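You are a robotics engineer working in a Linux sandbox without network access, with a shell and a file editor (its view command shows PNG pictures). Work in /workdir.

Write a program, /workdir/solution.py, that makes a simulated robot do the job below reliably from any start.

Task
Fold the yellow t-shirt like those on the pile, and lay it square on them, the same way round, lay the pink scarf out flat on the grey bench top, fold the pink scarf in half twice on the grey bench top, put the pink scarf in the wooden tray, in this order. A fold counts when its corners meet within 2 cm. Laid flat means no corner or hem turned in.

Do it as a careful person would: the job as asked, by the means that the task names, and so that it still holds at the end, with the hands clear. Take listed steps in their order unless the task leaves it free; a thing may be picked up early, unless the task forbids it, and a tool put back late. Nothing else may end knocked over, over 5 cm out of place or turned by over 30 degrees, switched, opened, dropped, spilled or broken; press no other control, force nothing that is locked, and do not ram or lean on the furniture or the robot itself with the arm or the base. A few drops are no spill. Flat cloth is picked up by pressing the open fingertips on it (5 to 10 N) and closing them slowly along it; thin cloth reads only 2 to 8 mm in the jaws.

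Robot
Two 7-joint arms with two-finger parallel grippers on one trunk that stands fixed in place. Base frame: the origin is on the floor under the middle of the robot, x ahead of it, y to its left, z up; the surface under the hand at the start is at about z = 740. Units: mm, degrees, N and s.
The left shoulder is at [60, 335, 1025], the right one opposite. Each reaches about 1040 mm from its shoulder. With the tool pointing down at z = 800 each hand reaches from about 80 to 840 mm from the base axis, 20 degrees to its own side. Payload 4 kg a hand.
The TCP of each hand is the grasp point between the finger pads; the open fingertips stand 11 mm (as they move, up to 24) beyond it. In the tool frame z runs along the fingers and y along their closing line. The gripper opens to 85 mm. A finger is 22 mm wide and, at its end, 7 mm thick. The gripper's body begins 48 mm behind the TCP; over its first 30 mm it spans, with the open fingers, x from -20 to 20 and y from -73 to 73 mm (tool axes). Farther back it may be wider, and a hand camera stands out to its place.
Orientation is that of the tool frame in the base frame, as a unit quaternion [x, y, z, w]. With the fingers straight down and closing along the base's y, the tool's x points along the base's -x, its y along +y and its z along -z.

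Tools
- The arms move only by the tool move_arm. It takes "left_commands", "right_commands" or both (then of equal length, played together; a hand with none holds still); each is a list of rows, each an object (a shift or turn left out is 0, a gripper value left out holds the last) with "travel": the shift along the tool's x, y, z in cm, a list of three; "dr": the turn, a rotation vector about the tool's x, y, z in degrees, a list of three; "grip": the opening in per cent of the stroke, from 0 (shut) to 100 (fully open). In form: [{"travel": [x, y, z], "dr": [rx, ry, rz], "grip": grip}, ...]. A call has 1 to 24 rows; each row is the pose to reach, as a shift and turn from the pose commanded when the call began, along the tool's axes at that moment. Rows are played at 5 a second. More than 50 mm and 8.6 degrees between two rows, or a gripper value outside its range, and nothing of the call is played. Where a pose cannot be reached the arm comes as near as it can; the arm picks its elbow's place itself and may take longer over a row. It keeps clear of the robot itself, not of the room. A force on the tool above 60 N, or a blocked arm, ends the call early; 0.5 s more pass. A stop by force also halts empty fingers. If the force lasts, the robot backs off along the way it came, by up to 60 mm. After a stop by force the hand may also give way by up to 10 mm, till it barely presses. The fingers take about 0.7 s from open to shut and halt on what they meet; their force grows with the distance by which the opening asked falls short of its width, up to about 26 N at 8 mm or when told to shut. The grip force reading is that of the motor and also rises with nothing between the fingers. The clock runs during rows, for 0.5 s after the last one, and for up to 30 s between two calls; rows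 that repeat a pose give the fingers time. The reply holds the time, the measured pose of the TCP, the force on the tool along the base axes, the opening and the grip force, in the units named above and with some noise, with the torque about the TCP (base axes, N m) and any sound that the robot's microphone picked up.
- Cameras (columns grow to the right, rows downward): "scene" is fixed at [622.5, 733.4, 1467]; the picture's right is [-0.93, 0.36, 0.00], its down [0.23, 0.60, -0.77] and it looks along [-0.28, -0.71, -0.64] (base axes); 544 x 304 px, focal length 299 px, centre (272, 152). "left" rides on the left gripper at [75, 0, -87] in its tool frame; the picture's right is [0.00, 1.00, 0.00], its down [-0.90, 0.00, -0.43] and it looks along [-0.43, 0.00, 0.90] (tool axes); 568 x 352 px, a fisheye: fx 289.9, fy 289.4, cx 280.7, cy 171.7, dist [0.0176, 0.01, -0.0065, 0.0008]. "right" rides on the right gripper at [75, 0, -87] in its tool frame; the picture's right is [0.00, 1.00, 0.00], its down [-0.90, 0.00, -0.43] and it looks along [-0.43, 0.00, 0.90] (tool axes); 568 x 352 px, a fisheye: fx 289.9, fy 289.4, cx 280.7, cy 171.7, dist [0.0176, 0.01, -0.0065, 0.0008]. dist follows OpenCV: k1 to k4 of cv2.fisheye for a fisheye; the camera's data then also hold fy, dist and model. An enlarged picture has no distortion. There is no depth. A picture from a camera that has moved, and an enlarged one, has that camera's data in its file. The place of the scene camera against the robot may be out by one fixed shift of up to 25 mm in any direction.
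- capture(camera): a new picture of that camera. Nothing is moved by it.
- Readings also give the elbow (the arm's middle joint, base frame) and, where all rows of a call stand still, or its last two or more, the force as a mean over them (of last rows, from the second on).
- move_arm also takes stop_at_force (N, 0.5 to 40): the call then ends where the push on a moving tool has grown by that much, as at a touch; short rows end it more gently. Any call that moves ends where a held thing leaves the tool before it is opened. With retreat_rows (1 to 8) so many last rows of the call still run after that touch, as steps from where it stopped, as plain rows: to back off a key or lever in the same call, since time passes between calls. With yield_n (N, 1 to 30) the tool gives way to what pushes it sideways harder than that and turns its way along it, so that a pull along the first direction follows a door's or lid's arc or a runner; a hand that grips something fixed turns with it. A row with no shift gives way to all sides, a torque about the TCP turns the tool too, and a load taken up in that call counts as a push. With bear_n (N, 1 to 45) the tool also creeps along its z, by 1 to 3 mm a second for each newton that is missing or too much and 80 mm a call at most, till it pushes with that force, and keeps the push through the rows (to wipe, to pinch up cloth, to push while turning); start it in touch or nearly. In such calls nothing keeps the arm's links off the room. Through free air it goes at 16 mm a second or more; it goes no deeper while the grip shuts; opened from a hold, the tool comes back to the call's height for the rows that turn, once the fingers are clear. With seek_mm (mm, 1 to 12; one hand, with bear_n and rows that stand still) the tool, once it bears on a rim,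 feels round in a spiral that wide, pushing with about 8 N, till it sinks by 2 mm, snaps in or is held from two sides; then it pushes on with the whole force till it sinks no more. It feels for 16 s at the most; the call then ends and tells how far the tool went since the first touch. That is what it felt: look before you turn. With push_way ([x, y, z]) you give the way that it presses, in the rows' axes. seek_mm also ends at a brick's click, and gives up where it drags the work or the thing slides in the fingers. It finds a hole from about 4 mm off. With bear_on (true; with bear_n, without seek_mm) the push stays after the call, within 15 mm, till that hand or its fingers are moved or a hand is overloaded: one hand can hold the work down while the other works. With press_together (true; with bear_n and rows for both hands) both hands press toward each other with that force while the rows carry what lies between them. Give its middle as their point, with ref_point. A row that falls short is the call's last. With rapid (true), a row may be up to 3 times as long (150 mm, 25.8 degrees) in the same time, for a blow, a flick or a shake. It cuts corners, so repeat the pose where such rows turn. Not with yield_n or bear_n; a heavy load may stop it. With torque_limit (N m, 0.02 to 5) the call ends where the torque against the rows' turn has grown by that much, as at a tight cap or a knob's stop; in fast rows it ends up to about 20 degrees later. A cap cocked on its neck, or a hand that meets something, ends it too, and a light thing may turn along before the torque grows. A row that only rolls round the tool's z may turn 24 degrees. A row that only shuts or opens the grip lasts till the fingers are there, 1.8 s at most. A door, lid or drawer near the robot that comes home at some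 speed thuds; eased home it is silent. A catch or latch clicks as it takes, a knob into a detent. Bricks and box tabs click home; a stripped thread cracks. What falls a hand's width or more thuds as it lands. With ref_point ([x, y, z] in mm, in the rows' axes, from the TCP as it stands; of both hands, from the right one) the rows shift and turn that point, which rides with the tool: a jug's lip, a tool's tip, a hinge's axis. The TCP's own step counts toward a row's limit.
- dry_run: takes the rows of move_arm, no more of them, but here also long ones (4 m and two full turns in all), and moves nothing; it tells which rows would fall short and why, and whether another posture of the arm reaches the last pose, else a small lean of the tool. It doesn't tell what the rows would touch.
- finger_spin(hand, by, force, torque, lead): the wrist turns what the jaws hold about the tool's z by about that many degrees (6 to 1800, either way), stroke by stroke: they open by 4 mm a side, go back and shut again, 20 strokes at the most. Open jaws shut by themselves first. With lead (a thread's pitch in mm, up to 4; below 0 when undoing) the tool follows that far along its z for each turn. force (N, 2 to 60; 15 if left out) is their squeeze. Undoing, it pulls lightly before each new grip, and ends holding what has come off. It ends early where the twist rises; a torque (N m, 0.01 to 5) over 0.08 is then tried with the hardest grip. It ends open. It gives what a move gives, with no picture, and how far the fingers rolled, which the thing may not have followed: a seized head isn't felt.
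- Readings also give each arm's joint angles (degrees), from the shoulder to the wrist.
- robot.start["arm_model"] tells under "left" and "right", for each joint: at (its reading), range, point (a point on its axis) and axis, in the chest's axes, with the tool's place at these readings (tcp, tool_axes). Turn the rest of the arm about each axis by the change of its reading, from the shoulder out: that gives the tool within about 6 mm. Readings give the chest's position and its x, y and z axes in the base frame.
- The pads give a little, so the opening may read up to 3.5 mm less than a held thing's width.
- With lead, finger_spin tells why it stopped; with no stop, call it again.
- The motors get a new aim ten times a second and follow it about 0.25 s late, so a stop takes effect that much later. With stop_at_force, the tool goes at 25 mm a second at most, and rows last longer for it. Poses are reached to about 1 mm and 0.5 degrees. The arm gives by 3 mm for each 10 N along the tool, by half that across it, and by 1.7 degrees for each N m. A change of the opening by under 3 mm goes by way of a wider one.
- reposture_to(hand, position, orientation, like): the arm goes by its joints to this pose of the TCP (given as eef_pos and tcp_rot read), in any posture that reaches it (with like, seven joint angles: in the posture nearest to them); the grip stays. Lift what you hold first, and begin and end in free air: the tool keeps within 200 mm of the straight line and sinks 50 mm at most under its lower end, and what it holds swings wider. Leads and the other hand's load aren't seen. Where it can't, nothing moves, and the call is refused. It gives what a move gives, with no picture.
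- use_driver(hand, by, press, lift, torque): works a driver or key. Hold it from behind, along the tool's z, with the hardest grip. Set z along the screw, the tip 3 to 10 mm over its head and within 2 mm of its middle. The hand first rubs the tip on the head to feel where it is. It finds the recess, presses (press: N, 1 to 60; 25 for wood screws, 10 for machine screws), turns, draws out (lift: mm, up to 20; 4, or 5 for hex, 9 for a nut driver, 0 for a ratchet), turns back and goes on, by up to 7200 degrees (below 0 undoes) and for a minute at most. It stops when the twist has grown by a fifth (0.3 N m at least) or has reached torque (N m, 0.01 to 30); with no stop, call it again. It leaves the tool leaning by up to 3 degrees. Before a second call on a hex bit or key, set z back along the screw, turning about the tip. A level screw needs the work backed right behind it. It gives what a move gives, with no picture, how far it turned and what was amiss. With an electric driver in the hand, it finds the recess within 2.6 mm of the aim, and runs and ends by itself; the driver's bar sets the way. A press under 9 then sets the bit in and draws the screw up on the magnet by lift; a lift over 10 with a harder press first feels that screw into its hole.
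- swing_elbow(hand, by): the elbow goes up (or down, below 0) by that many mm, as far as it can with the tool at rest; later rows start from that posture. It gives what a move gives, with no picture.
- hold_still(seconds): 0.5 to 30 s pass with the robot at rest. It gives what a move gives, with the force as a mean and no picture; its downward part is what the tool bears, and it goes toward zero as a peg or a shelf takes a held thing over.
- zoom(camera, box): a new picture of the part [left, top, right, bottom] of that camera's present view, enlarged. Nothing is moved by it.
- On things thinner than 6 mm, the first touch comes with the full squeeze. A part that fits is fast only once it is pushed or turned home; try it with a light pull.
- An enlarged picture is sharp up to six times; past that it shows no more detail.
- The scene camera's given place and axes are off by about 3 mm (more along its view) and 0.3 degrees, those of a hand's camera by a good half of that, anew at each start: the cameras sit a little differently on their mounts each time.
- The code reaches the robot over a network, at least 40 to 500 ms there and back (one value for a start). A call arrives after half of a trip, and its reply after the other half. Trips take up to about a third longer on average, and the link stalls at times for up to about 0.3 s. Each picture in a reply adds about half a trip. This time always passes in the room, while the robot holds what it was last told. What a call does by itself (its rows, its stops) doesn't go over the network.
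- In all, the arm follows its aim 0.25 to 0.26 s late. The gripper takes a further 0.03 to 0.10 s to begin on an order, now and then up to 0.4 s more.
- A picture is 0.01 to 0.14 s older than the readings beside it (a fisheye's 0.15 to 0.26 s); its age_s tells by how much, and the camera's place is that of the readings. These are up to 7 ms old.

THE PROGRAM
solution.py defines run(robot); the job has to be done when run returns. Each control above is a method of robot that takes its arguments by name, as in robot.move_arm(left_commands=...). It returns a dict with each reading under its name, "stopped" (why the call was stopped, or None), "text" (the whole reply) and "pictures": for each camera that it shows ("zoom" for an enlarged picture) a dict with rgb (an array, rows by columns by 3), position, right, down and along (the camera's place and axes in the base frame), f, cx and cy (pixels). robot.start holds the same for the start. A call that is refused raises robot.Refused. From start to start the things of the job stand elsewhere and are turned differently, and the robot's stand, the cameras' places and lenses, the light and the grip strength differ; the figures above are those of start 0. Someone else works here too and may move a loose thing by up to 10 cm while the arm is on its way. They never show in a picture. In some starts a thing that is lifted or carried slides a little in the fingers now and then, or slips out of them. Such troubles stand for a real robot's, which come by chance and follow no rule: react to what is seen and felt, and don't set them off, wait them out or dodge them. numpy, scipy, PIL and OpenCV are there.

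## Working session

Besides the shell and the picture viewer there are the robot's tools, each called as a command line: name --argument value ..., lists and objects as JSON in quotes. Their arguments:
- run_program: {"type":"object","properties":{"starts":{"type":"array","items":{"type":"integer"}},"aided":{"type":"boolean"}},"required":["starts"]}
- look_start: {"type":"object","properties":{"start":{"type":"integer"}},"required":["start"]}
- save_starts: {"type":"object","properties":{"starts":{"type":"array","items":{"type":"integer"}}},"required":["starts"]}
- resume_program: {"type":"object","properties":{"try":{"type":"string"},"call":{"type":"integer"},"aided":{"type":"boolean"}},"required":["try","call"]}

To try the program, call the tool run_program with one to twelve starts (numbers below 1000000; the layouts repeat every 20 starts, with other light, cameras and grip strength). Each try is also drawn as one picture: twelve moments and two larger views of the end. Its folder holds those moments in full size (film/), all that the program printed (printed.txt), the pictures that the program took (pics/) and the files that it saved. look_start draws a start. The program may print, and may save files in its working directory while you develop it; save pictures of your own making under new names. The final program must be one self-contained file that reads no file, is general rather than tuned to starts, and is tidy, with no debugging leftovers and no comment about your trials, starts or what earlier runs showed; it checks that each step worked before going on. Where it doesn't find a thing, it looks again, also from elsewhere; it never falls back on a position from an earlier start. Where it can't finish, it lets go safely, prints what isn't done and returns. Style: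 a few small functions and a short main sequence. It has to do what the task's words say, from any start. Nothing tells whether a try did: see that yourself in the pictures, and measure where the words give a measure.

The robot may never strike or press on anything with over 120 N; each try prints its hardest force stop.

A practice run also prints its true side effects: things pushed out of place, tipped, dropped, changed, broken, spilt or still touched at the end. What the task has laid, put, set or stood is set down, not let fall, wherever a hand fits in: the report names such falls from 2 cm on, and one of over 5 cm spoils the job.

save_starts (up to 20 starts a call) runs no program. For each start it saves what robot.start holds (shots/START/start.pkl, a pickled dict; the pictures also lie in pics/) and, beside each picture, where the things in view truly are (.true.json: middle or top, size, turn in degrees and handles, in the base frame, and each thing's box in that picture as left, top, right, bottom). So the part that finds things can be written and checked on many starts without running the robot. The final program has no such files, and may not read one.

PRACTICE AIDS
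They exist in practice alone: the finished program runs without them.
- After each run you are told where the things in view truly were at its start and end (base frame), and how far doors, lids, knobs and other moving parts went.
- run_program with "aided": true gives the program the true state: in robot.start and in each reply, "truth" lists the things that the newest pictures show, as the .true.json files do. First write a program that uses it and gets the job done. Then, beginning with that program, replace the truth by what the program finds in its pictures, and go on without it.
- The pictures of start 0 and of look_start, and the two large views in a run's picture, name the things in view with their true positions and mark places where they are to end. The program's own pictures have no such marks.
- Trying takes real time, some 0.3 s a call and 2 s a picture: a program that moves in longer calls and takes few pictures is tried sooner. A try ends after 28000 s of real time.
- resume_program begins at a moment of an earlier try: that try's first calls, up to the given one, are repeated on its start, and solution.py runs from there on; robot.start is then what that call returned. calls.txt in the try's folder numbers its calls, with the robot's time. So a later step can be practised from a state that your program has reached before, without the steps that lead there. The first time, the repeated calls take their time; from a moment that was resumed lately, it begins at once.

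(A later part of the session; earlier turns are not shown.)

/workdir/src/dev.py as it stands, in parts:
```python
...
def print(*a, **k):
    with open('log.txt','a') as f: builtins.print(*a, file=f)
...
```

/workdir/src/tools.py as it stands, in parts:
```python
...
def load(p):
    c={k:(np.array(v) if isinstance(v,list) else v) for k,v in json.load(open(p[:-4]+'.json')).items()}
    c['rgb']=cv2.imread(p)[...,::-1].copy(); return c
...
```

```bash
cd /workdir && cat src/scarf.py src/e24.py src/dev.py src/devs.py
```

```text
# ---------------------------------------------------------------- the scarf

SCARF = 166 * np.array([[-1, 1], [-1, -1], [1, -1], [1, 1]])
TRAY_FLOOR, TRAY_RIM, TRAY_WALL = 746.0, 768.0, 8.0
OFF, SQUEEZE = 25, 24


def slide(arms, hand, pose, to, turn):
    """Presses the fingertips on the cloth and draws it along the bench."""
    arms.move({hand: lowest_at(pose, BENCH + 110)}, step=FAST)
    press(arms, {hand: pose}, BENCH, 5)
    arms.move({hand: lowest_at(within_reach(hand, arms.at(hand, to, yaw=pose[3] + turn, lean=0)), BENCH - 1)}, step=25)


def work_jaws(arms, hands, gaps, shift=None):
    """Takes the jaws through these openings with the fingertips at one height; a shift by hand keeps one finger still."""
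    arms.move(*({h: arms.at(h, arms.pose[h][:2] + (shift[h] * gap / 2 if shift else 0),
                            arms.pose[h][2] + shortening(arms.pose[h][6]) - shortening(gap), gap=gap) for h in hands} for gap in gaps))


def jaws_at_hem(arms, hand, outline, corner, way, face):
    """The pose for pinching the hem a little way from a corner, anticlockwise (way 1) or clockwise (-1)."""
    i = (np.argmin(norm(outline - corner.xy, axis=1)) + 11 * way) % len(outline)
    hem = chords(outline, 8, 8)[i]
    return jaws(arms, hand, outline[i] + 18 * left_of(hem), bearing(hem), face)


def near_corner(outline, hand):
    return max(corners(outline), key=lambda corner: SIDE[hand] * corner.xy[1] - 0.5 * corner.xy[0])


def pinch_heap(arms, heap):
    """Slides the heap's near right corner off, which draws the near hem out, and pinches that hem."""
    corner = near_corner(heap, "right")
    hand, xy = HANDS[int(norm(corner.xy - SHOULDER["right"][:2]) < 720)], corner.xy - 46 * heading(corner.out)
    to = vec(610, np.clip(xy[1] - 230, -380, 110))
    arms.move({other(hand): arms.at(other(hand), (520, xy[1] + 250 if hand == "right" else to[1] - 300), 1000, lean=0)}, step=FAST)
    slide(arms, hand, jaws(arms, hand, xy, corner.out + 90, -SIDE[hand] * 70), to, -15)
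    heap, _ = find(arms, "pink", to + [10, 130], 400)
    pinch(arms, {h: jaws_at_hem(arms, h, heap, near_corner(heap, h), SIDE[h], 0) for h in HANDS}, heap.mean(0))
    return 1


def pinch_best_hem(arms, outline, square):
    """Pinches a straight hem opposite a turned-in one; tells whether the scarf lies beyond it (1) or before it (-1)."""
    faults = np.array([misses(outline, np.linspace(square[i - 1], square[i], 5)).mean() for i in range(4)])
    i = np.argmin(faults - 0.5 * np.roll(faults, 2))
    inward = bearing(square[i] - square[i - 1]) + 90
    way = 1 if abs(wrap(inward - natural(square.mean(0)))) < 90 else -1
    ends = [min(corners(outline), key=lambda corner: norm(corner.xy - square[j])) for j in (i - 1, i)][::way]
    poses = {h: jaws_at_hem(arms, h, outline, end, way * SIDE[h], wrap(inward + 90 - 90 * way)) for h, end in zip(HANDS, ends)}
    pinch(arms, poses, outline.mean(0))
    return way


def lay_flat(arms, place, face, way):
    """Draws the hanging scarf out over the bench and lets go by spreading the fingertips on it, which smooths the pinches."""
    carry(arms, abreast(arms, place, face, 80 * way, 350))
    arms.raise_elbows()
    width = stretch(arms, 300) - 3
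    path = ((245, 335), (240, 312), (100, 280), (0, 195), (-105, 95), (-150, 35), (-150, 20))
    carry(arms, *(abreast(arms, place, face, ahead * way, z, width) for ahead, z in path))
    press(arms, dict(arms.pose), BENCH, 4)
    closing = {h: heading(arms.pose[h][3] + 90) for h in HANDS}
    work_jaws(arms, HANDS, range(8, 49, 8), {h: closing[h] * np.sign(closing[h] @ (arms.pose[h][:2] - place)) for h in HANDS})
    arms.move({h: arms.at(h, z=BENCH + 60) for h in HANDS})


def spread_scarf(arms, place, side, xy):
    """Lays the scarf out till no corner or hem is turned in, and gives its outline."""
    for _ in range(10):
        outline, _ = find(arms, "pink", xy, 460)
        share, middle, angle = fit(SCARF, outline)
        square = placed(SCARF, middle, angle)
        if share > 0.88 and misses(outline, square).max() < 12.5:
            return outline
        way = pinch_best_hem(arms, outline, square) if share > 0.45 else pinch_heap(arms, outline)
        lay_flat(arms, place, natural(place) + 45 * side, way)
        xy = place
    raise Mishap("the scarf does not lie flat")


def midline(outline, near, insets):
    """For each hand the point on the line that halves the cloth, so far inside its edge, and the bearing across that line."""
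    middle, angle, _ = rectangle(outline, near)
    along, across = placed(outline - middle, 0, -angle).T
    points = {}
    for hand, inset in zip(HANDS, insets):
        out = (SIDE[hand] * across[abs(along) < 20]).max() - inset
        ends = along[abs(SIDE[hand] * across - out + 15) < 15]
        check(len(ends) and ends.min() < 0 < ends.max(), "the scarf lies askew")
        points[hand] = placed([(np.median(ends[ends > 0]) + np.median(ends[ends < 0])) / 2, SIDE[hand] * out], middle, angle)
    return points, angle


def fold_under(arms, place, face, width, run_up):
    """Lifts the scarf by the line between the hands till both halves hang, and lays them down together."""
    carry(arms, raised(arms, 40, width), raised(arms, 170, width), abreast(arms, place, face, run_up + 5, 170, width), step=30)
    arms.raise_elbows()
    path = ((run_up, 148, 0), (20, 116, 6), (-35, 76, 18), (-70, 35, 30), (-90, 12, 30))
    carry(arms, *(abreast(arms, place, face, ahead, z, width, lean) for ahead, z, lean in path), step=30)
    let_go(arms, face + 180)


def fold_once(arms, place, side, flat):
    points, angle = midline(flat, natural(place) + 45 * side, (18, 18))
    pinch(arms, {h: jaws(arms, h, points[h], angle, angle - 90 * side) for h in HANDS}, flat.mean(0))
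    fold_under(arms, place, natural(place) + 70 * side, stretch(arms, span(arms) + 20), 140)
    return find(arms, "pink", place, 400)[0]


def fold_again(arms, place, side, half):
    """One hand pinches the crease and draws it in to raise an arch of both layers, on which the other hand shuts."""
    points, angle = midline(half, natural(half.mean(0)) - 20 * side, (18, 27)[::side])
    at_hems, at_crease = HANDS[::side]
    draw = -22 * side * heading(angle + 90)
    crease = jaws(arms, at_crease, points[at_crease], angle, angle + 90 * SIDE[at_crease], gap=85)
    hems = jaws(arms, at_hems, points[at_hems] + draw, angle, angle + 90 * SIDE[at_hems], gap=70)
    arms.move({at_crease: lowest_at(crease, BENCH + 110), at_hems: lowest_at(hems, BENCH + 110)}, step=FAST)
    arms.raise_elbows()
    check(arms.move({at_crease: lowest_at(crease, BENCH + 55), at_hems: lowest_at(hems, BENCH + 65)}), "the scarf is out of reach")
    press(arms, {at_crease: crease}, BENCH, 7)
    shut(arms, [at_crease])
    carry(arms, *({at_crease: arms.at(at_crease, crease[:2] + part * draw, BENCH + z)} for part, z in ((0, 24), (1, 25), (1, 5))),
          {at_hems: lowest_at(hems, BENCH + 3)}, step=15)
    arms.move(*({at_hems: arms.at(at_hems, z=arms.pose[at_hems][2] + min(part, 1) * shortening(70), gap=0)} for part in np.linspace(0.3, 2.1, 7)))
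    fold_under(arms, place, 0, span(arms) - 2, 190)
    return find(arms, "pink", place, 300, hand="left")[0]


def drag_packet(arms, packet, face, side, to, end_face, floor, run_up):
    """Pinches the folded scarf at its last crease, lifts that and draws it to a place with the loose corners trailing."""
    middle, face, size = rectangle(packet, face)
    grip = placed([15 - size[0] / 2, -OFF * side], middle, face)
    pinch(arms, {"left": jaws(arms, "left", grip, face, -40, 2 * heading(face))}, middle, above=70)
    yaw = arms.pose["left"][3] + end_face - face
    path = ((run_up, 79), (60, 74), (0, 49), (-50, 26), (-70, 11))
    carry(arms, *({"left": arms.at("left", placed([ahead, -OFF * side], to, end_face), floor + z, yaw, 0)} for ahead, z in path), step=25)
    let_go(arms, end_face + 180, ["left"], 20)
    return find(arms, "pink", to, 300, hand="left", z=floor + 4)[0]


def loose_corner(packet, face, side):
    """Where the four corners of the folded scarf lie, and the diagonal that points there."""
    middle, face, _ = rectangle(packet, face)
    shut_corner = packet[np.argmin(packet @ heading(face + 45 * side))]
    diagonal = unit(middle - shut_corner)
    return shut_corner + norm(packet - shut_corner, axis=1).max() * diagonal, diagonal


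def square_corners(arms, packet, face, side, floor, gap):
    """Brings the four corners together by closing the jaws round them."""
    tip, diagonal = loose_corner(packet, face, side)
    pose = jaws(arms, "left", tip - 4 * diagonal, bearing(diagonal) + 90, -20, gap=gap)
    arms.move({"left": lowest_at(pose, floor + 70)}, step=FAST)
    arms.raise_elbows()
    press(arms, {"left": pose}, floor, 4)
    work_jaws(arms, ["left"], [*np.linspace(gap, SQUEEZE, 9)[1:], *[SQUEEZE] * 5, 32, 40])
    arms.move({"left": arms.at("left", z=floor + 40)})
    return find(arms, "pink", packet.mean(0), 300, hand="left", z=floor + 4)[0]
K = [0,1,2,3,4,5,6,7,8,9,10,16].index(START%20)
OFF = (25,38)[K%2]; SQUEEZE = (26,18)[K//2%2]
def run(robot):
    robot = Spy(robot); A = Arms(robot); print(time.ctime(), 'variant', OFF, SQUEEZE)
    pile, scarf = (survey(A, c) for c in ('teal','pink'))
    try:
        tray = find(A, 'brown', (450, scarf.mean(0)[1]), 480, z=TRAY_RIM)[0]; T, f, size = rectangle(tray); print('tray', T, f, size)
        place = vec(565, np.clip(0, pile[:,1].max()+290, tray[:,1].min()-230)); s = 1 if place[1] < 0 else -1
        o = spread_scarf(A, place, s, scarf.mean(0))
        o = fold_once(A, place, s, o); rep('fold1', natural(place)+70*s, o)
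        P = vec(575, T[1]-360)
        o = fold_again(A, P, s, o); rep('fold2', 0, o)
        o = drag_packet(A, o, 0, s, P-[140,0], 0, BENCH, 110); rep('settle', 0, o)
        o = square_corners(A, o, 0, s, BENCH, 85); rep('square', 0, o)
        m, a, _ = rectangle(o); S = placed([-12*s,-250], T, f)
        slide(A, 'left', jaws(A,'left',m,a+45,a-45,gap=85), S, f-90-a)
        o = find(A, 'pink', S, 300, hand='left')[0]; rep('slid', f-90, o)
        o = drag_packet(A, o, f-90, s, placed([-12*s,6],T,f), f-90, TRAY_FLOOR, 140); rep('tray', f-90, o); print('off', R0(placed(rectangle(o)[0]-T,0,-f)), round(rectangle(o)[1]-f))
        room = 112-abs(placed(loose_corner(o,f-90,s)[0]-T,0,-f)).max(); gap = min(2.83*room-42, 85); print('gap', gap)
        if gap > 40: o = square_corners(A, o, f-90, s, TRAY_FLOOR, gap); rep('square', f-90, o)
    except Mishap as e: print('MISHAP', e)
    print(time.ctime())
_l = lay_flat
def lay_flat(A, *a, **k):
    check(A.last['clock'] < 150, 'time'); return _l(A, *a, **k)


import pickle, os, json, glob, builtins, time, sys, traceback
T0 = time.time()
START = int(os.getcwd().split('start')[1].split('_')[0]) if 'start' in os.getcwd() else 0
def print(*a, **k):
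    with open('log.txt','a') as f: builtins.print(*a, file=f)
def log(A, n, hands=HANDS, joints=False):
    L = A.last
    M = {h: A.measured(h, A.pose[h][3]) for h in hands}
    print('%-9s %.0f/%.1f'%(n, time.time()-T0, L['clock']), *[f"| {h[0]} {np.round(M[h][:6]).astype(int).tolist()} e{norm((M[h]-A.pose[h])[:3]):.0f} " + (f"q{np.round(L[h+'_joint angles']).astype(int).tolist()} ez{L[h+'_elbow'][2]:.0f}" if joints else f"F{np.round(L[h+'_force']).astype(int).tolist()} w{L[h+'_width']} el{A.elbow_inward(h):.0f} q{L[h+'_joint angles'][6]:.0f}") for h in hands])
TRUTH = {}
class Spy:
    def __init__(s, r): s.r = r; s.start = r.start; s.Refused = r.Refused; s.n = 0
    def __getattr__(s, name):
        def call(**k):
            r = getattr(s.r, name)(**k); s.n += 1
            if name in ('move_arm','swing_elbow'):
                extra=[l[:170] for l in r['text'].split('\n') if not l.startswith(('left_','right_','clock','chest','stops so')) and 'joints allow' not in l and 'as much as was asked' not in l and l.strip()]
                if extra: print('   !', s.n, *extra)
            elif name in ('zoom','capture'):
                print('   pic', s.n, name, k.get('camera'))
                for t in r.get('truth',[]):
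                    d = {k: t.get(k) for k in (('own_corners','neck','lies_open','top_z') if 'top_z' in t else ('centre','yaw') if 'tilt' in t else ()) if k in t}
                    if d and TRUTH.get(t['name']) != d: print('   truth', t['name'].replace('folded ','')[:4], str(d).replace('.0,',',').replace('.0]',']').replace("'",''))
                    if d: TRUTH[t['name']] = d
            return r
        return call
def side(A, p, half=45):
    if 'scene' not in A.robot.start.setdefault('pictures',{}): A.robot.start['pictures']['scene'] = A.robot.capture(camera='scene')['pictures']['scene']
    u,v = project(A.robot.start['pictures']['scene'], p); u=np.clip(u,half*1.6,543-half*1.6); v=np.clip(v,half,303-half)
    A.robot.zoom(camera='scene', box=[int(u-half*1.6),int(v-half),int(u+half*1.6),int(v+half)])
def own(): return np.array(TRUTH['pink scarf']['own_corners'], float)
def _wrap(name):
    f = globals()[name]
    def g(A, *a, **k):
        try: return f(A, *a, **k)
        finally: log(A, name, list(a[0]) if name in ('press','shut','pinch','carry') else HANDS)
    globals()[name] = g
for _n in ('shut','pinch','carry','stretch','let_go'): _wrap(_n)
def _show(name, fmt):
    f = globals()[name]
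    def g(*a, **k):
        r = f(*a, **k); print(name, fmt(r, *a)); return r
    globals()[name] = g
R0 = lambda x: str(np.round(x).astype(int).tolist()).replace(' ','')
_show('fit', lambda r,*a: '%.2f %s %d'%(r[0],R0(r[1]),r[2]))
_show('folded_shirt', lambda r,*a: ' '.join(map(R0,r)))
ORDER = []
def rep(n, f, o=None):
    q = own(); d = placed(q[:,:2]-q[:,:2].mean(0), 0, -f); i = ORDER or [0,1,2,3]
    print('>>', n, '' if o is None else R0(rectangle(o,f)[2]), R0(d[i]), 'z', R0(q[i,2]-740), 'max %d'%max(norm(a-b) for a in d for b in d))
_fit = fit
def fit(shape, o):
    sc, org, ang = _fit(shape, o)
    if shape is SCARF and 'pink scarf' in TRUTH:
        F = natural(org)+45*(1 if org[1]<30 else -1); Q = placed(SCARF, org, F+wrap(ang-F,90))
        print('flat %.2f'%sc, R0(misses(o,Q)), R0([norm(own()[:,:2]-p,axis=1).min() for p in Q]))
    return sc, org, ang
_fo = fold_once
def fold_once(A, place, s, o):
    m, a, _ = rectangle(o, natural(place)+45*s); Q = placed(SCARF, m, a)
    if 'pink scarf' in TRUTH: ORDER[:] = [np.argmin(norm(own()[:,:2]-p,axis=1)) for p in Q[[3,0,1,2]]][::s]
    return _fo(A, place, s, o)
```

```bash
cd /workdir && cat old/src/h.py old/src/lib.py old/src/e21.py
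```

```text
# ---------------------------------------------------------------- handling cloth

FAST = 110.0
BITE = 45.0
SLOW = False


def other(hand):
    return HANDS[hand == "left"]


def look(arms, xy, height=540, hand=None, z=BENCH + 3, alone=False):
    """Looks down on a place with one hand's camera; the other hand moves out of the picture."""
    hand = hand or HANDS[int(xy[1] < 0)]
    goal = {hand: arms.at(hand, (max(xy[0] - 60, 400), xy[1]), BENCH + height, 0, (15, 0), 85)}
    if not alone:
        idle = other(hand)
        goal[idle] = arms.at(idle, (450, SIDE[idle] * np.clip(SIDE[idle] * xy[1] + 420, 120, 480)), 1040, 0, 0, 85)
    arms.move({h: arms.at(h, z=max(arms.pose[h][2], BENCH + 130)) for h in goal}, goal, goal, step=FAST)
    return TopView(arms.robot.zoom(camera=hand, box=[130, 0, 430, 260])["pictures"]["zoom"], xy[1], z)


def jaws(arms, hand, xy, closing, yaw_near=None, lean=0, gap=BITE):
    """The pose with the open fingers over a place, closing along the given bearing."""
    yaw_near = SIDE[hand] * 15 if yaw_near is None else yaw_near
    pose = arms.at(hand, xy, BENCH, yaw_near + wrap(closing - 90 - yaw_near, 180), lean, gap)
    level = heading(pose[3]) * np.sign(heading(pose[3]) @ (xy - SHOULDER[hand][:2]))
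    for _ in range(35):
        if norm(within_reach(hand, pose) - pose) > 0:
            pose[4:6] += level
    return within_reach(hand, pose)


def jaws_at_corner(arms, hand, corner, depth=20):
    return jaws(arms, hand, corner.xy - depth * heading(corner.out), corner.out)


def press(arms, poses, floor, force):
    """Lowers the fingertips till they bear on what lies there with about that force."""
    arms.move(*({h: lowest_at(p, floor + z) for h, p in poses.items()} for z in (20, 10, 5, 2, 2 - force / 2)))
    for _ in range(4):
        lacking = {h: force - arms.last[h + "_force"][2] for h in poses}
        if max(map(abs, lacking.values())) < 3:
            break
        arms.move({h: arms.at(h, z=arms.pose[h][2] - lacking[h] / 2.2) for h in poses})
    log(arms, 'press', poses)


def holds(arms, hand):
    return arms.pose[hand][6] == 0 and arms.last[hand + "_width"] > 0.8


def shut(arms, hands):
    """Shuts the jaws; two hands come together by the length of cloth that they gather from between them."""
    between = vec(heading(facing(arms) + 90), 0)
    gather = {h: SIDE[h] * between[:2] * abs(attitude(arms.pose[h]).apply([0, 0.4 * arms.pose[h][6], 0]) @ between) for h in hands}
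    if SLOW: return arms.move({h: arms.at(h, gap=0) for h in hands})
    arms.move(*({h: arms.at(h, arms.pose[h][:2] - (len(hands) - 1) * min(part, 1) * gather[h], arms.pose[h][2] + part + min(part, 1) * 13 * (arms.pose[h][6] / 85) ** 3, gap=0) for h in hands} for part in (0.3, 0.6, 0.9, 1.2, 1.5, 1.8, 2.1)))


def slide(arms, hand, pose, to, turn=0):
    """Presses the fingertips on the cloth and draws it along the bench."""
    arms.move({hand: lowest_at(pose, BENCH + 110)}, step=FAST)
    press(arms, {hand: pose}, BENCH, 5)
    arms.move({hand: lowest_at(within_reach(hand, arms.at(hand, to, yaw=pose[3] + turn, lean=0)), BENCH - 1)}, step=25)
    log(arms, 'slid', [hand])
    arms.move({hand: arms.at(hand, z=BENCH + 90)})


def jaws_at_hem(arms, hand, outline, corner, way, along=38, face=0, inside=18):
    """The pose for pinching the hem a little way from a corner, anticlockwise (way 1) or clockwise (-1)."""
    i = (np.argmin(norm(outline - corner, axis=1)) + way * along // 3) % len(outline)
    hem = chords(outline, 8, 8)[i]
    return jaws(arms, hand, outline[i] + inside * left_of(hem), bearing(hem), face)


def pinch(arms, poses, inside, floor=BENCH, above=110):
    """Pinches the cloth up; a hand that comes up empty tries again nearer to a point inside. Tells whether all hold."""
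    empty = dict(poses)
    arms.move({h: lowest_at(p, floor + above) for h, p in poses.items()}, step=FAST)
    arms.raise_elbows()
    for _ in range(3):
        arms.move({h: lowest_at(empty[h], floor + 45) if h in empty else arms.at(h, z=floor + 12) for h in poses})
        press(arms, empty, floor, 7)
        shut(arms, empty)
        log(arms, 'shut', empty)
        up = {h: arms.at(h, z=floor + 60) for h in poses}
        arms.move(up, step=25) or arms.move(up, step=25)
        log(arms, 'lift', poses)
        empty = {h: vec(p[:2] + 7 * unit(inside - p[:2]), p[2:]) for h, p in {**poses, **empty}.items() if not holds(arms, h)}
        if not empty:
            return True
        print('RETRY', list(empty))
    return False


def release(arms, hands=HANDS, gap=55):
    arms.move({h: arms.at(h, gap=gap) for h in hands}, {h: arms.at(h, z=arms.pose[h][2] + 60, gap=gap) for h in hands})
    log(arms, 'released', hands)


def unpinch(arms, inside):
    """Lets go by spreading the fingertips on the cloth, which draws the pinched ridges flat."""
    press(arms, dict(arms.pose), BENCH, 4)
    closing = {h: heading(arms.pose[h][3] + 90) for h in HANDS}
    out = {h: closing[h] * np.sign(closing[h] @ (arms.pose[h][:2] - inside)) for h in HANDS}
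    arms.move(*({h: arms.at(h, arms.pose[h][:2] + out[h] * gap / 2, arms.pose[h][2] - 2.5 * (gap / 48) ** 3, gap=gap) for h in HANDS} for gap in (8, 16, 24, 32, 40, 48)))
    log(arms, 'spread')
    release(arms, gap=48)


def natural(xy):
    """The bearing that two hands side by side face most easily at a place."""
    return np.mean([bearing(xy - SHOULDER[h][:2]) for h in HANDS])


def span(arms):
    return norm((arms.pose["left"] - arms.pose["right"])[:2])


def facing(arms):
    return wrap(bearing(arms.pose["left"] - arms.pose["right"]) - 90)


def middle(arms):
    return (arms.pose["left"] + arms.pose["right"])[:2] / 2


def abreast(arms, origin, face, ahead, height, width=None, lean=0, gap=None):
    """Both hands side by side, facing along a bearing, so far ahead of a point and so high above the bench."""
    half, turn = (width or span(arms)) / 2 * heading(face + 90), wrap(face - facing(arms))
    return {h: arms.at(h, origin + ahead * heading(face) + SIDE[h] * half, BENCH + height, arms.pose[h][3] + turn, lean, gap) for h in HANDS}


def stretch(arms, most):
    """Draws the hands apart till the cloth between them is taut, and gives a width that is just short of that."""
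    arms.move(abreast(arms, middle(arms), facing(arms), 0, arms.pose["left"][2] - BENCH, most), step=8, stop_at_force=1.5)
    log(arms, 'taut %d' % span(arms))
    return span(arms)


def survey(robot, colour):
    seen = [o for c in ('left','right') if (o := TopView(robot.start['pictures'][c], 0, 765, 900).outline(colour)) is not None]
    return max(seen, key=lambda o: cv2.contourArea(np.float32(o)))


def let_go(A, face, gap=30):
    A.move(*({h: A.at(h, A.pose[h][:2] - back*heading(face), A.pose[h][2]+up, gap=gap) for h in HANDS} for back,up in ((8,3),(15,6),(20,12),(30,40),(30,80))))
def shortening(gap): return 13 * (max(gap - 14, 0) / 71) ** 2.15
def scoop(A, hand, edge, face, depth, yaw):
    u = heading(face); gap = depth+16
    p = jaws(A, hand, edge+(depth-gap/2)*u, face, yaw, 3*u, gap)
    A.move({hand: lowest_at(p, BENCH+90)}, step=FAST); A.raise_elbows()
    press(A, {hand: p}, BENCH, 5); p = A.pose[hand]
    A.move(*({hand: A.at(hand, p[:2]+(gap-max(g,6))/2*u, p[2]+shortening(gap)-shortening(g)+.2*i, gap=max(g,0))} for i,g in enumerate(np.arange(gap-7,-20,-7)))); log(A,'scooped',[hand])
    A.move({hand: A.at(hand, z=BENCH+60)}, step=25); log(A,'lift',[hand])
    return holds(A, hand)
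def spread(A, hands, gap):
    A.move(*({h: A.at(h, z=A.pose[h][2]-shortening(g), gap=g) for h in hands} for g in np.linspace(0,gap,int(gap/9)+1)[1:]))
def gather(A, J, force):
    A.move({h: lowest_at(J[h], BENCH+110) for h in J}, step=FAST); A.raise_elbows()
    for n in range(3):
        press(A, J, BENCH, force); shut(A, J); log(A,'shut',J)
        if max(A.last[h+'_width'] for h in J) > 8: A.move(*[{h: A.at(h) for h in J}]*4); log(A,'wait',J)
        if max(A.last[h+'_width'] for h in J) < 9.5 or n == 2: break
        print('JAM'); spread(A, J, max(p[6] for p in J.values()))
        J = {h: vec(p[:6], p[6]-7) for h,p in J.items()}

def firm_shut(A, hand, rate=9):
    p = A.pose[hand]
    A.move(*({hand: A.at(hand, z=p[2]+shortening(p[6])-shortening(g), gap=max(g,0))} for g in np.arange(p[6]-rate,-3*rate,-rate)))
def midline(o, near, ins):
    m, a, size = rectangle(o, near); along, across = (o-m) @ heading(a), (o-m) @ heading(a+90); band = across[abs(along) < 20]; X = {}
    for hand, c in zip(HANDS, (band.max()-ins[0], band.min()+ins[1])):
        lane = along[abs(across - c + SIDE[hand]*15) < 15]; X[hand] = placed([(np.median(lane[lane>0]) + np.median(lane[lane<0]))/2, c], m, a)
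    return X, m, a
def rep(n, f, o=None):
    q = own(); d = placed(q[:,:2]-q[:,:2].mean(0), 0, -f); i = ORDER or [0,1,2,3]
    print('>>', n, '' if o is None else np.round(rectangle(o,f)[2]), str(np.round(d[i]).astype(int).tolist()).replace(' ',''), 'z', (q[i,2]-740).astype(int), 'max %d'%max(norm(a-b) for a in d for b in d))
ORDER = []
def lay(A, P, f, w, h):
    L = 30*heading(f)
    A.move(abreast(A, middle(A), facing(A), 0, 40, w), abreast(A, middle(A), facing(A), 0, 170, w), abreast(A, P, f, 135, 170, w), step=30); log(A,'hang'); A.raise_elbows()
    side(A, vec(middle(A),840)); rep('hung', f)
    A.move(*(abreast(A, P, f, x, z, w, L*t) for x,z,t in ((130,146,0),(65,118,.2),(0,76,.6),(-50,35,1),(-85,12,1))), step=30); log(A,'laid')
    let_go(A, f)
    o = look(A, P, h).outline('pink'); rep('fold', f, o)
    return o
def fold2(A, o, F, s, P, kind):
    drag, gap, end = [(22,70,0),(22,70,3.5),(30,80,0)][kind]
    X, m, a = midline(o, F, (18,27)[::s]); free, crease = HANDS[::s]; u = -s*heading(a+90)
    def peek(n): A.robot.zoom(camera=free, box=[130,110,430,350]); rep(n, a)
    J = {h: jaws(A, h, X[h]+(h==free)*drag*u, a, a+90*SIDE[h], gap=85 if h == crease else gap) for h in HANDS}
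    wait = J[free].copy(); wait[:2] = X[free]
    A.move({crease: lowest_at(J[crease], BENCH+110), free: lowest_at(wait, BENCH+110)}, step=FAST); A.raise_elbows()
    A.move({crease: lowest_at(J[crease], BENCH+55), free: lowest_at(wait, BENCH+65)})
    press(A, {crease: J[crease]}, BENCH, 7); shut(A, [crease]); log(A,'shut')
    A.move({crease: A.at(crease, z=BENCH+24)}, {crease: A.at(crease, X[crease]+drag*u, BENCH+25)}, {crease: A.at(crease, X[crease]+drag*u, BENCH+5)}, {free: lowest_at(J[free], BENCH+35)}, {free: lowest_at(J[free], BENCH+3)}, step=15); peek('arch')
    if kind == 2: press(A, {free: J[free]}, BENCH, 8)
    A.move(*({free: A.at(free, z=A.pose[free][2]+min(t,1)*shortening(gap), gap=end)} for t in (.3,.6,.9,1,1,1,1))); log(A,'shut'); peek('shut')
    return lay(A, P, 0, span(A)-2, 300)
def square(A, o, a, s, floor=BENCH, gap=85):
    m, a, size = rectangle(o, a); u = heading(a+45*s); C = o[np.argmin(o@u)]; R = norm(o-C,axis=1).max(); u = unit(m-C); print('radius', R)
    p = jaws(A, 'left', C+(R-4)*u, bearing(u)+90, -20, gap=gap)
    A.move({'left': lowest_at(p, floor+70)}, step=FAST); A.raise_elbows(); press(A, {'left': p}, floor, 4); p = A.pose['left']
    A.move(*({'left': A.at('left', z=p[2]+shortening(gap)-shortening(g), gap=g)} for g in np.linspace(gap,28,9)[1:]))
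    A.robot.zoom(camera='left', box=[130,110,430,350]); rep('squeezed', a)
    A.move({'left': A.at('left', gap=40)}, {'left': A.at('left', z=floor+70, gap=40)})
    o = look(A, m, 300, 'left', floor+3, alone=True).outline('pink'); rep('squared', a, o)
    return o
def carry(A, o, s, tray, off):
    P, f, _ = tray; m, a, size = rectangle(o); u = heading(f+90); L = lambda x,z: {'left': A.at('left', P+x*u-s*off*heading(f), BENCH+z, f, 0)}
    slide(A, 'left', jaws(A,'left',m,a+45,a-45,gap=85), P-250*u, f-90-a)
    o = look(A, P-250*u, 300, 'left', alone=True).outline('pink'); m, a, size = rectangle(o, f-90); rep('slid', a, o)
    if not pinch(A, {'left': jaws(A,'left',placed([15-size[0]/2,-s*off],m,a),a,a+90,-2*u)}, m, above=70): return
    A.move(L(-135,85), L(-60,80), step=25); side(A, vec(P-100*u,770)); rep('raised', a)
    A.move(L(0,55), L(50,32), L(76,17), step=25); log(A,'laid')
    A.move(*({'left': A.at('left', A.pose['left'][:2] + back*u, A.pose['left'][2]+up, gap=22)} for back,up in ((4,3),(8,8),(12,20),(20,40),(20,90))))
    o = look(A, P, 300, z=750).outline('pink'); rep('intray', a, o); print('off', np.round(placed(rectangle(o)[0]-P,0,-f)), time.ctime())
def run(robot):
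    robot = Spy(robot); A = Arms(robot); k = START % 12; print(time.ctime())
    along = 33; print('variant', k%3, k%2)
    pile, scarf = (survey(robot, c) for c in ('teal','pink'))
    y0 = float(np.clip(0, pile[:,1].max()+230, scarf[:,1].min()-320)); P = vec(540,y0); s = 1 if y0 < 0 else -1; F = natural(P)-20*s
    V = look(A, (520,scarf.mean(0)[1]), 480, z=768); tray = rectangle(V.outline('brown')); print('tray', tray)
    o = look(A, scarf.mean(0), 400).outline('pink')
    ends = lambda o: {h: max(corners(o), key=lambda c: SIDE[h]*c.xy[1]-.5*c.xy[0]) for h in HANDS}
    c = ends(o)['right']; h = 'right' if norm(c.xy-SHOULDER['right'][:2]) < 720 else 'left'
    p = c.xy - 46*heading(c.out); to = (p[0]+15, min(p[1]-230, 110))
    if h == 'right': A.move({'left': A.at('left', (520, p[1]+250), 1000, lean=0)}, step=FAST)
    slide(A, h, jaws(A, h, p, c.out+90, -SIDE[h]*70, gap=45), to, -15)
    o = look(A, (600, to[1]+130), 400).outline('pink')
    J = {h: jaws_at_hem(A, h, o, c.xy, SIDE[h], along) for h,c in ends(o).items()}; d = 1
    for it in range(4):
        if not pinch(A, J, o.mean(0)): return
        A.move(abreast(A, P, F, 60*d, 350, span(A))); A.raise_elbows()
        w = stretch(A, 300)-3
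        A.move(*(abreast(A, P, F, x*d, z, w) for x,z in [(210,335),(195,290),(0,100),(-120,45),(-150,30),(-148,20)])); log(A,'laid')
        unpinch(A, P)
        o = look(A, P, 460).outline('pink'); sc, org, ang = fit(SCARF, o); ang = F+wrap(ang-F, 90)
        K = placed(SCARF, org, ang); T = cKDTree(o); seen = np.round(T.query(K)[0]).astype(int).tolist()
        bad = np.array([T.query(np.linspace(K[i],K[(i+1)%4],5))[0].mean() for i in range(4)]); i = np.argmin(bad - .5*np.roll(bad,2))
        print('fit', it, round(sc,2), 'seen', seen, 'true', [round(norm(own()[:,:2]-p,axis=1).min()) for p in K], int(TRUTH['pink scarf']['top_z']), TRUTH['pink scarf']['lies_open'], 'edge', i)
        if sc < .4: return
        if sc > .88 and max(seen) <= 11: break
        face = ang+90*i; d = 1 if abs(wrap(face-F-45*s)) < 90 else -1; face = wrap(face+90-90*d)
        C = [min(corners(o), key=lambda c: norm(c.xy-K[j%4])).xy for j in (i,i+1)][::d]
        J = {h: jaws_at_hem(A, h, o, c, d*SIDE[h], along, face) for h,c in zip(HANDS, C)}
    else: return
    f = ang+90*s; K = placed(SCARF, org, f)
    ORDER[:] = [np.argmin(norm(own()[:,:2]-p,axis=1)) for p in K[[3,0,1,2]]][::s]
    X, m, a = midline(o, f, (18,18))
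    if not pinch(A, {h: jaws(A, h, X[h], a, a-90*s) for h in HANDS}, m): return
    o = lay(A, P+[15,40*s], F+90*s, stretch(A, span(A)+20), 400)
    o = fold2(A, o, F, s, vec(520, min(tray[0][1]-300, 60)), k%3)
    if rectangle(o)[2].max() > 205: return
    A.move({'right': A.at('right', (450,o.mean(0)[1]-330))}, step=FAST)
    o = square(A, o, 0, s)
    carry(A, o, s, tray, 25*(k%2))
```

```bash
cd /workdir && cat src/close.py src/view.py /tmp/t3.py; ls runs | tail -30; diff old/src/m.py src/m.py | head -120
```

```text
"""close.py RUN starts idx cols [colour]: hand zooms cropped to the cloth"""
exec(open('/workdir/src/tools.py').read())
run,starts,idx,cols=sys.argv[1:5]; col=(sys.argv+['pink'])[5]; ims=[];L=[]; W=1560//int(cols)
for d in dirs(run,starts):
    P=zooms(d)
    for i in (range(len(P)) if idx=='all' else map(int,idx.split(','))):
        im=np.zeros((W,W,3),np.uint8); lab=''
        if -len(P)<=i<len(P):
            c=load(P[i]); o=TopView(c,c['position'][1]).outline(col); lab=d.split('start')[1]+':'+os.path.basename(P[i])[:3]
            if o is not None:
                m=(o.max(0)+o.min(0))/2; h=np.ptp(o,axis=0).max()/2+25
                im=cv2.resize(ortho(c,m[0]-h,m[0]+h,m[1]-h,m[1]+h,z=float(os.environ.get('Z',744)),res=2*h/W),(W,W))
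        ims.append(im); L.append(lab)
mont(ims,'/workdir/v/m.png',int(cols),W,L)
"""view.py RUN starts idx x0 x1 half res [shape]: idx-th zoom pictures (comma lists), as top views"""
exec(open('/workdir/src/tools.py').read())
run,starts,idx=sys.argv[1:4]; x0,x1,half,res=map(float,sys.argv[4:8]); shape=sys.argv[8] if len(sys.argv)>8 else ''
D=sorted(glob.glob(f'/workdir/runs/{run}_start*'),key=lambda d:int(d.split('start')[1])) if starts=='all' else [f'/workdir/runs/{run}_start{s}' for s in starts.split(',')]
ims=[];L=[]
for d in D:
    P=zooms(d)
    for i in (range(len(P)) if idx=='all' else map(int,idx.split(','))):
        if i>=len(P): ims.append(np.zeros((int((x1-x0)/res),int(2*half/res),3),np.uint8)); L.append(''); continue
        c=load(P[i]); y=c['position'][1]; lab=d.split('start')[1]+':'+os.path.basename(P[i])[:3]; lines=[];pts=[]
        if shape:
            o=TopView(c,y).outline('yellow' if shape=='SHIRT' else 'pink')
            if o is not None:
                S=globals()[shape]; sc,org,a=fit(S,o); lines=[placed(S,org,a)]; pts=[k.xy for k in corners(o)]; lab+=' %.2f'%sc
        ims.append(ortho(c,x0,x1,y-half,y+half,z=float(os.environ.get('Z',743)),res=res,lines=lines,pts=pts)); L.append(lab)
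w=ims[0].shape[1]; cols=int(os.environ.get('COLS',1600//w))
mont(ims,'/workdir/v/m.png',cols,w,L)
exec(open('/workdir/src/tools.py').read())
from fake import Fake
os.chdir('/tmp/start2'); os.system('rm -f log.txt')
R='/workdir/runs/'; a=zooms(R+'026_start3'); 
pics=[load(a[i]) for i in (0,1,2,3,4,5,8,8,10,11,12,12)]
exec(open("/workdir/solution.py").read())
TRUTH['pink scarf']=dict(own_corners=[[676.0, 250.0, 741.0], [706.0, 364.0, 741.0], [545.0, 371.0, 741.0], [535.0, 169.0, 741.0]],top_z=0,lies_open=1)
run(Fake(0,pics))
026_start3
026_start5
026_start6
026_start8
026_start9
027_start2
028_start20
028_start21
028_start22
028_start23
028_start24
028_start25
028_start26
028_start27
028_start28
028_start29
028_start30
028_start36
029_start40
029_start41
029_start42
029_start43
029_start44
029_start45
029_start46
029_start47
029_start48
029_start49
029_start50
029_start56
55a56,60
> def shortening(gap):
>     """How far the fingertips draw back as they open."""
>     return 13 * (max(gap - 14, 0) / 71) ** 2.15
> 
> 
58,59c63,64
<     wide, short = pose[6] / 2 + 7, 13 * (max(pose[6] - 14, 0) / 71) ** 2.15
<     corners = attitude(pose).apply([[x, y, -short] for x in (-11, 11) for y in (-wide, wide)])
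---
>     wide = pose[6] / 2 + 7
>     corners = attitude(pose).apply([[x, y, -shortening(pose[6])] for x in (-11, 11) for y in (-wide, wide)])
111a117
>         """The goals, cut into steps that are short enough for a row each."""
124c130
<         return path
---
>         return [dict(zip(path, poses)) for poses in zip(*path.values())][1:]
130c136
<     def raise_elbows(self):
---
>     def raise_elbows(self, beyond=80):
132c138
<             if self.elbow_inward(hand) > 80:
---
>             if self.elbow_inward(hand) > beyond:
135,136c141,142
<     def move(self, *goals, step=45.0, **options):
<         """Goes through the goals, each a pose by hand. Tells whether it got to the end."""
---
>     def move(self, *goals, step=45.0, hitches=2, **options):
>         """Goes through the goals, each a pose by hand, passing over a few steps that fall short. Tells whether it got to the end."""
138,141c144,147
<         path = self.plan(goals, step, 25 if rapid else 8.4)
<         for first in range(1, max(map(len, path.values())), 24):
<             part = {h: poses[first:first + 24] for h, poses in path.items()}
<             commands = {h + "_commands": self.rows(h, poses) for h, poses in part.items()}
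---
>         steps = self.plan(goals, step, 25 if rapid else 8.4)
>         for first in range(0, len(steps), 24):
>             part = steps[first:first + 24]
>             commands = {h + "_commands": self.rows(h, [poses[h] for poses in part]) for h in part[0]}
143,149c149,159
<             now = {h: self.measured(h, poses[len(poses) // 2][3]) for h, poses in part.items()}
<             short = self.last["stopped"] or any(norm((now[h] - part[h][-1])[:3]) > 25 for h in part)
<             for h, poses in part.items():
<                 self.pose[h] = vec(now[h][:6], poses[-1][6]) if short else poses[-1]
<             if short:
<                 return False
<         return True
---
>             if self.last["stopped"] or "out of reach" in self.last["text"]:
>                 break
>             self.pose.update(part[-1])
>         else:
>             return True
>         self.pose.update({h: vec(self.measured(h, pose[3])[:6], part[-1][h][6]) for h, pose in part[len(part) // 2].items()})
>         if self.last["stopped"] or not hitches:
>             return False
>         self.raise_elbows(60)
>         reached = first + np.argmin([sum(norm((pose - self.pose[h])[:6]) for h, pose in poses.items()) for poses in part])
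>         return self.move(*(steps[reached + 2:] or steps[-1:]), step=step, hitches=hitches - 1, **options)
```

```bash
cd /workdir && cat src/tools.py src/fake.py; python3 - <<'E'
import json,glob
for s in range(20):
    T={}
    for f in glob.glob(f'shots/{s}/pics/*.true.json'):
        d=json.load(open(f))
        for t in (d if isinstance(d,list) else d.get('things',[])): T[t['name']]=t
    print(s, *[f"{n[:12]} {[round(x) for x in t.get('centre',t.get('top',[0]))[:2]]} {round(t.get('yaw',0))} |" for n,t in T.items() if any(k in n for k in ('tray','teal','bench','pink'))])
E
```

```text
import sys,json,glob,os,pickle,time
sys.path.insert(0,'/workdir/src')
exec(open('/workdir/src/m.py').read()+open('/workdir/src/v.py').read()+open('/workdir/src/shirt.py').read())
SCARF = 166 * np.array([[-1, 1], [-1, -1], [1, -1], [1, 1]])
from mont import mont
def load(p):
    c={k:(np.array(v) if isinstance(v,list) else v) for k,v in json.load(open(p[:-4]+'.json')).items()}
    c['rgb']=cv2.imread(p)[...,::-1].copy(); return c
def ortho(c,x0,x1,y0,y1,z=743,res=1.0,grid=True,lines=(),pts=()):
    """far side up, robot's left at left"""
    X,Y=np.mgrid[x1:x0:-res,y1:y0:-res]; uv=project(c,np.stack([X,Y,X*0+z],-1)).astype(np.float32)
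    im=cv2.remap(c['rgb'],uv[...,0],uv[...,1],cv2.INTER_CUBIC)[...,::-1].copy()
    px=lambda p:np.int32(np.round(np.stack([(y1-np.asarray(p)[...,1])/res,(x1-np.asarray(p)[...,0])/res],-1)))
    if grid:
        for x in range(int(np.ceil(x0/100))*100,int(x1),100):
            cv2.putText(im,str(x),(0,int((x1-x)/res)+4),0,.35,(0,0,255))
            for y in range(int(np.ceil(y0/100))*100,int(y1),100):
                cv2.circle(im,tuple(px((x,y)).tolist()),1,(0,0,255),-1); cv2.putText(im,str(y),(int((y1-y)/res)-12,im.shape[0]-3),0,.35,(0,0,255))
    C=[(255,0,0),(0,255,0),(0,0,255),(255,0,255),(255,255,0)]
    for i,l in enumerate(lines):
        if l is not None: cv2.polylines(im,[px(l)],True,C[i%5],1)
    for i,p in enumerate(pts): cv2.circle(im,tuple(px(np.asarray(p)[:2]).tolist()),4,C[i%5],1)
    return im
def zooms(d, scene=False):
    s=np.array(json.load(open(d+'/pics/000_scene.json'))['position']) if os.path.exists(d+'/pics/000_scene.json') else np.array([622,733,1467])
    return [p for p in sorted(glob.glob(d+'/pics/*zoom.png')) if (norm(json.load(open(p[:-4]+'.json'))['position']-s)<100)==scene]
def dirs(run,starts):
    return sorted(glob.glob(f'/workdir/runs/{run}_start*'),key=lambda d:int(d.split('start')[1])) if starts=='all' else [f'/workdir/runs/{run}_start{s}' for s in starts.split(',')]
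"""kinematic stand-in: checks row limits and code paths; pictures come from a list"""
import numpy as np, pickle, sys, os
from scipy.spatial.transform import Rotation as Rot
class Fake:
    class Refused(Exception): pass
    def __init__(s, start, pics):
        s.start = pickle.load(open(f'/workdir/shots/{start}/start.pkl','rb')); s.st = {k:v for k,v in s.start.items() if k!='pictures'}; s.pics = list(pics); s.st['text']=''; s.st['stopped']=None
    def move_arm(s, left_commands=None, right_commands=None, rapid=False, **k):
        for h,c in (('left',left_commands),('right',right_commands)):
            if not c: continue
            assert len(c)<=24
            R=Rot.from_quat(s.st[h+'_tcp_rot']); p=np.array(s.st[h+'_eef_pos']); t0=np.zeros(3); r0=Rot.identity()
            for row in c:
                t=np.array(row['travel'])*10; r=Rot.from_rotvec(row['dr'],degrees=True)
                assert np.linalg.norm(t-t0)<=(150 if rapid else 50) and np.degrees((r0.inv()*r).magnitude())<=(25.8 if rapid else 8.6),(h,t-t0)
                t0,r0=t,r
            s.st[h+'_eef_pos']=(p+R.apply(t)).tolist(); s.st[h+'_tcp_rot']=(R*r).as_quat().tolist(); s.st[h+'_width']=max(3.,row['grip']*.85); s.st[h+'_force']=[0,0,7]; n=len(c)
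        s.st['clock']+=n*.2+.7
        return dict(s.st)
    def zoom(s, camera, box): return {'pictures':{'zoom':s.pics.pop(0) if len(s.pics)>1 else s.pics[0]}}
    def capture(s, camera): return {'pictures':{camera:s.start['pictures'][camera]}}
    def swing_elbow(s, hand, by): return dict(s.st)
    def hold_still(s, seconds): return dict(s.st)
0 pink scarf [643, 284] 0 | grey bench t [598, -160] 90 | wooden tray [363, 240] -90 |
1 pink scarf [643, 284] 0 | grey bench t [598, -160] 90 | wooden tray [363, 240] -90 |
2 pink scarf [643, 184] 0 | grey bench t [598, -260] 90 | wooden tray [364, 122] -90 | folded teal  [362, -697] -87 |
3 pink scarf [643, 284] 0 | grey bench t [598, -160] 90 | wooden tray [363, 240] -90 |
4 pink scarf [643, 284] 0 | grey bench t [598, -160] 90 | wooden tray [363, 240] -90 |
5 pink scarf [643, 284] 0 | grey bench t [598, -160] 90 | wooden tray [363, 240] -90 |
6 pink scarf [643, 284] 0 | grey bench t [598, -160] 90 | wooden tray [363, 240] -90 | folded teal  [365, -584] -79 |
7 pink scarf [643, 284] 0 | grey bench t [598, -160] 90 | wooden tray [363, 240] -90 |
8 pink scarf [643, 584] 0 | grey bench t [598, 140] 90 | wooden tray [361, 516] -89 | folded teal  [367, -264] -101 |
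9 pink scarf [643, 284] 0 | grey bench t [598, -160] 90 | wooden tray [363, 240] -90 |
10 pink scarf [643, 284] 0 | grey bench t [598, -160] 90 | wooden tray [363, 240] -90 |
11 pink scarf [643, 284] 0 | grey bench t [598, -160] 90 | wooden tray [363, 240] -90 |
12 pink scarf [643, 284] 0 | grey bench t [598, -160] 90 | wooden tray [363, 240] -90 | folded teal  [373, -515] -80 |
13 pink scarf [643, 284] 0 | grey bench t [598, -160] 90 | wooden tray [363, 240] -90 | folded teal  [339, -569] -86 |
14 pink scarf [643, 284] 0 | grey bench t [598, -160] 90 | wooden tray [363, 240] -90 |
15 pink scarf [643, 284] 0 | grey bench t [598, -160] 90 | wooden tray [363, 240] -90 |
16 pink scarf [643, 384] 0 | grey bench t [598, -60] 90 | wooden tray [361, 345] -87 | folded teal  [371, -437] -101 |
17 pink scarf [643, 284] 0 | grey bench t [598, -160] 90 | wooden tray [363, 240] -90 | folded teal  [369, -533] -101 |
18 pink scarf [643, 284] 0 | grey bench t [598, -160] 90 | wooden tray [363, 240] -90 |
19 pink scarf [643, 384] 0 | grey bench t [598, -60] 90 | wooden tray [363, 339] -92 |
```

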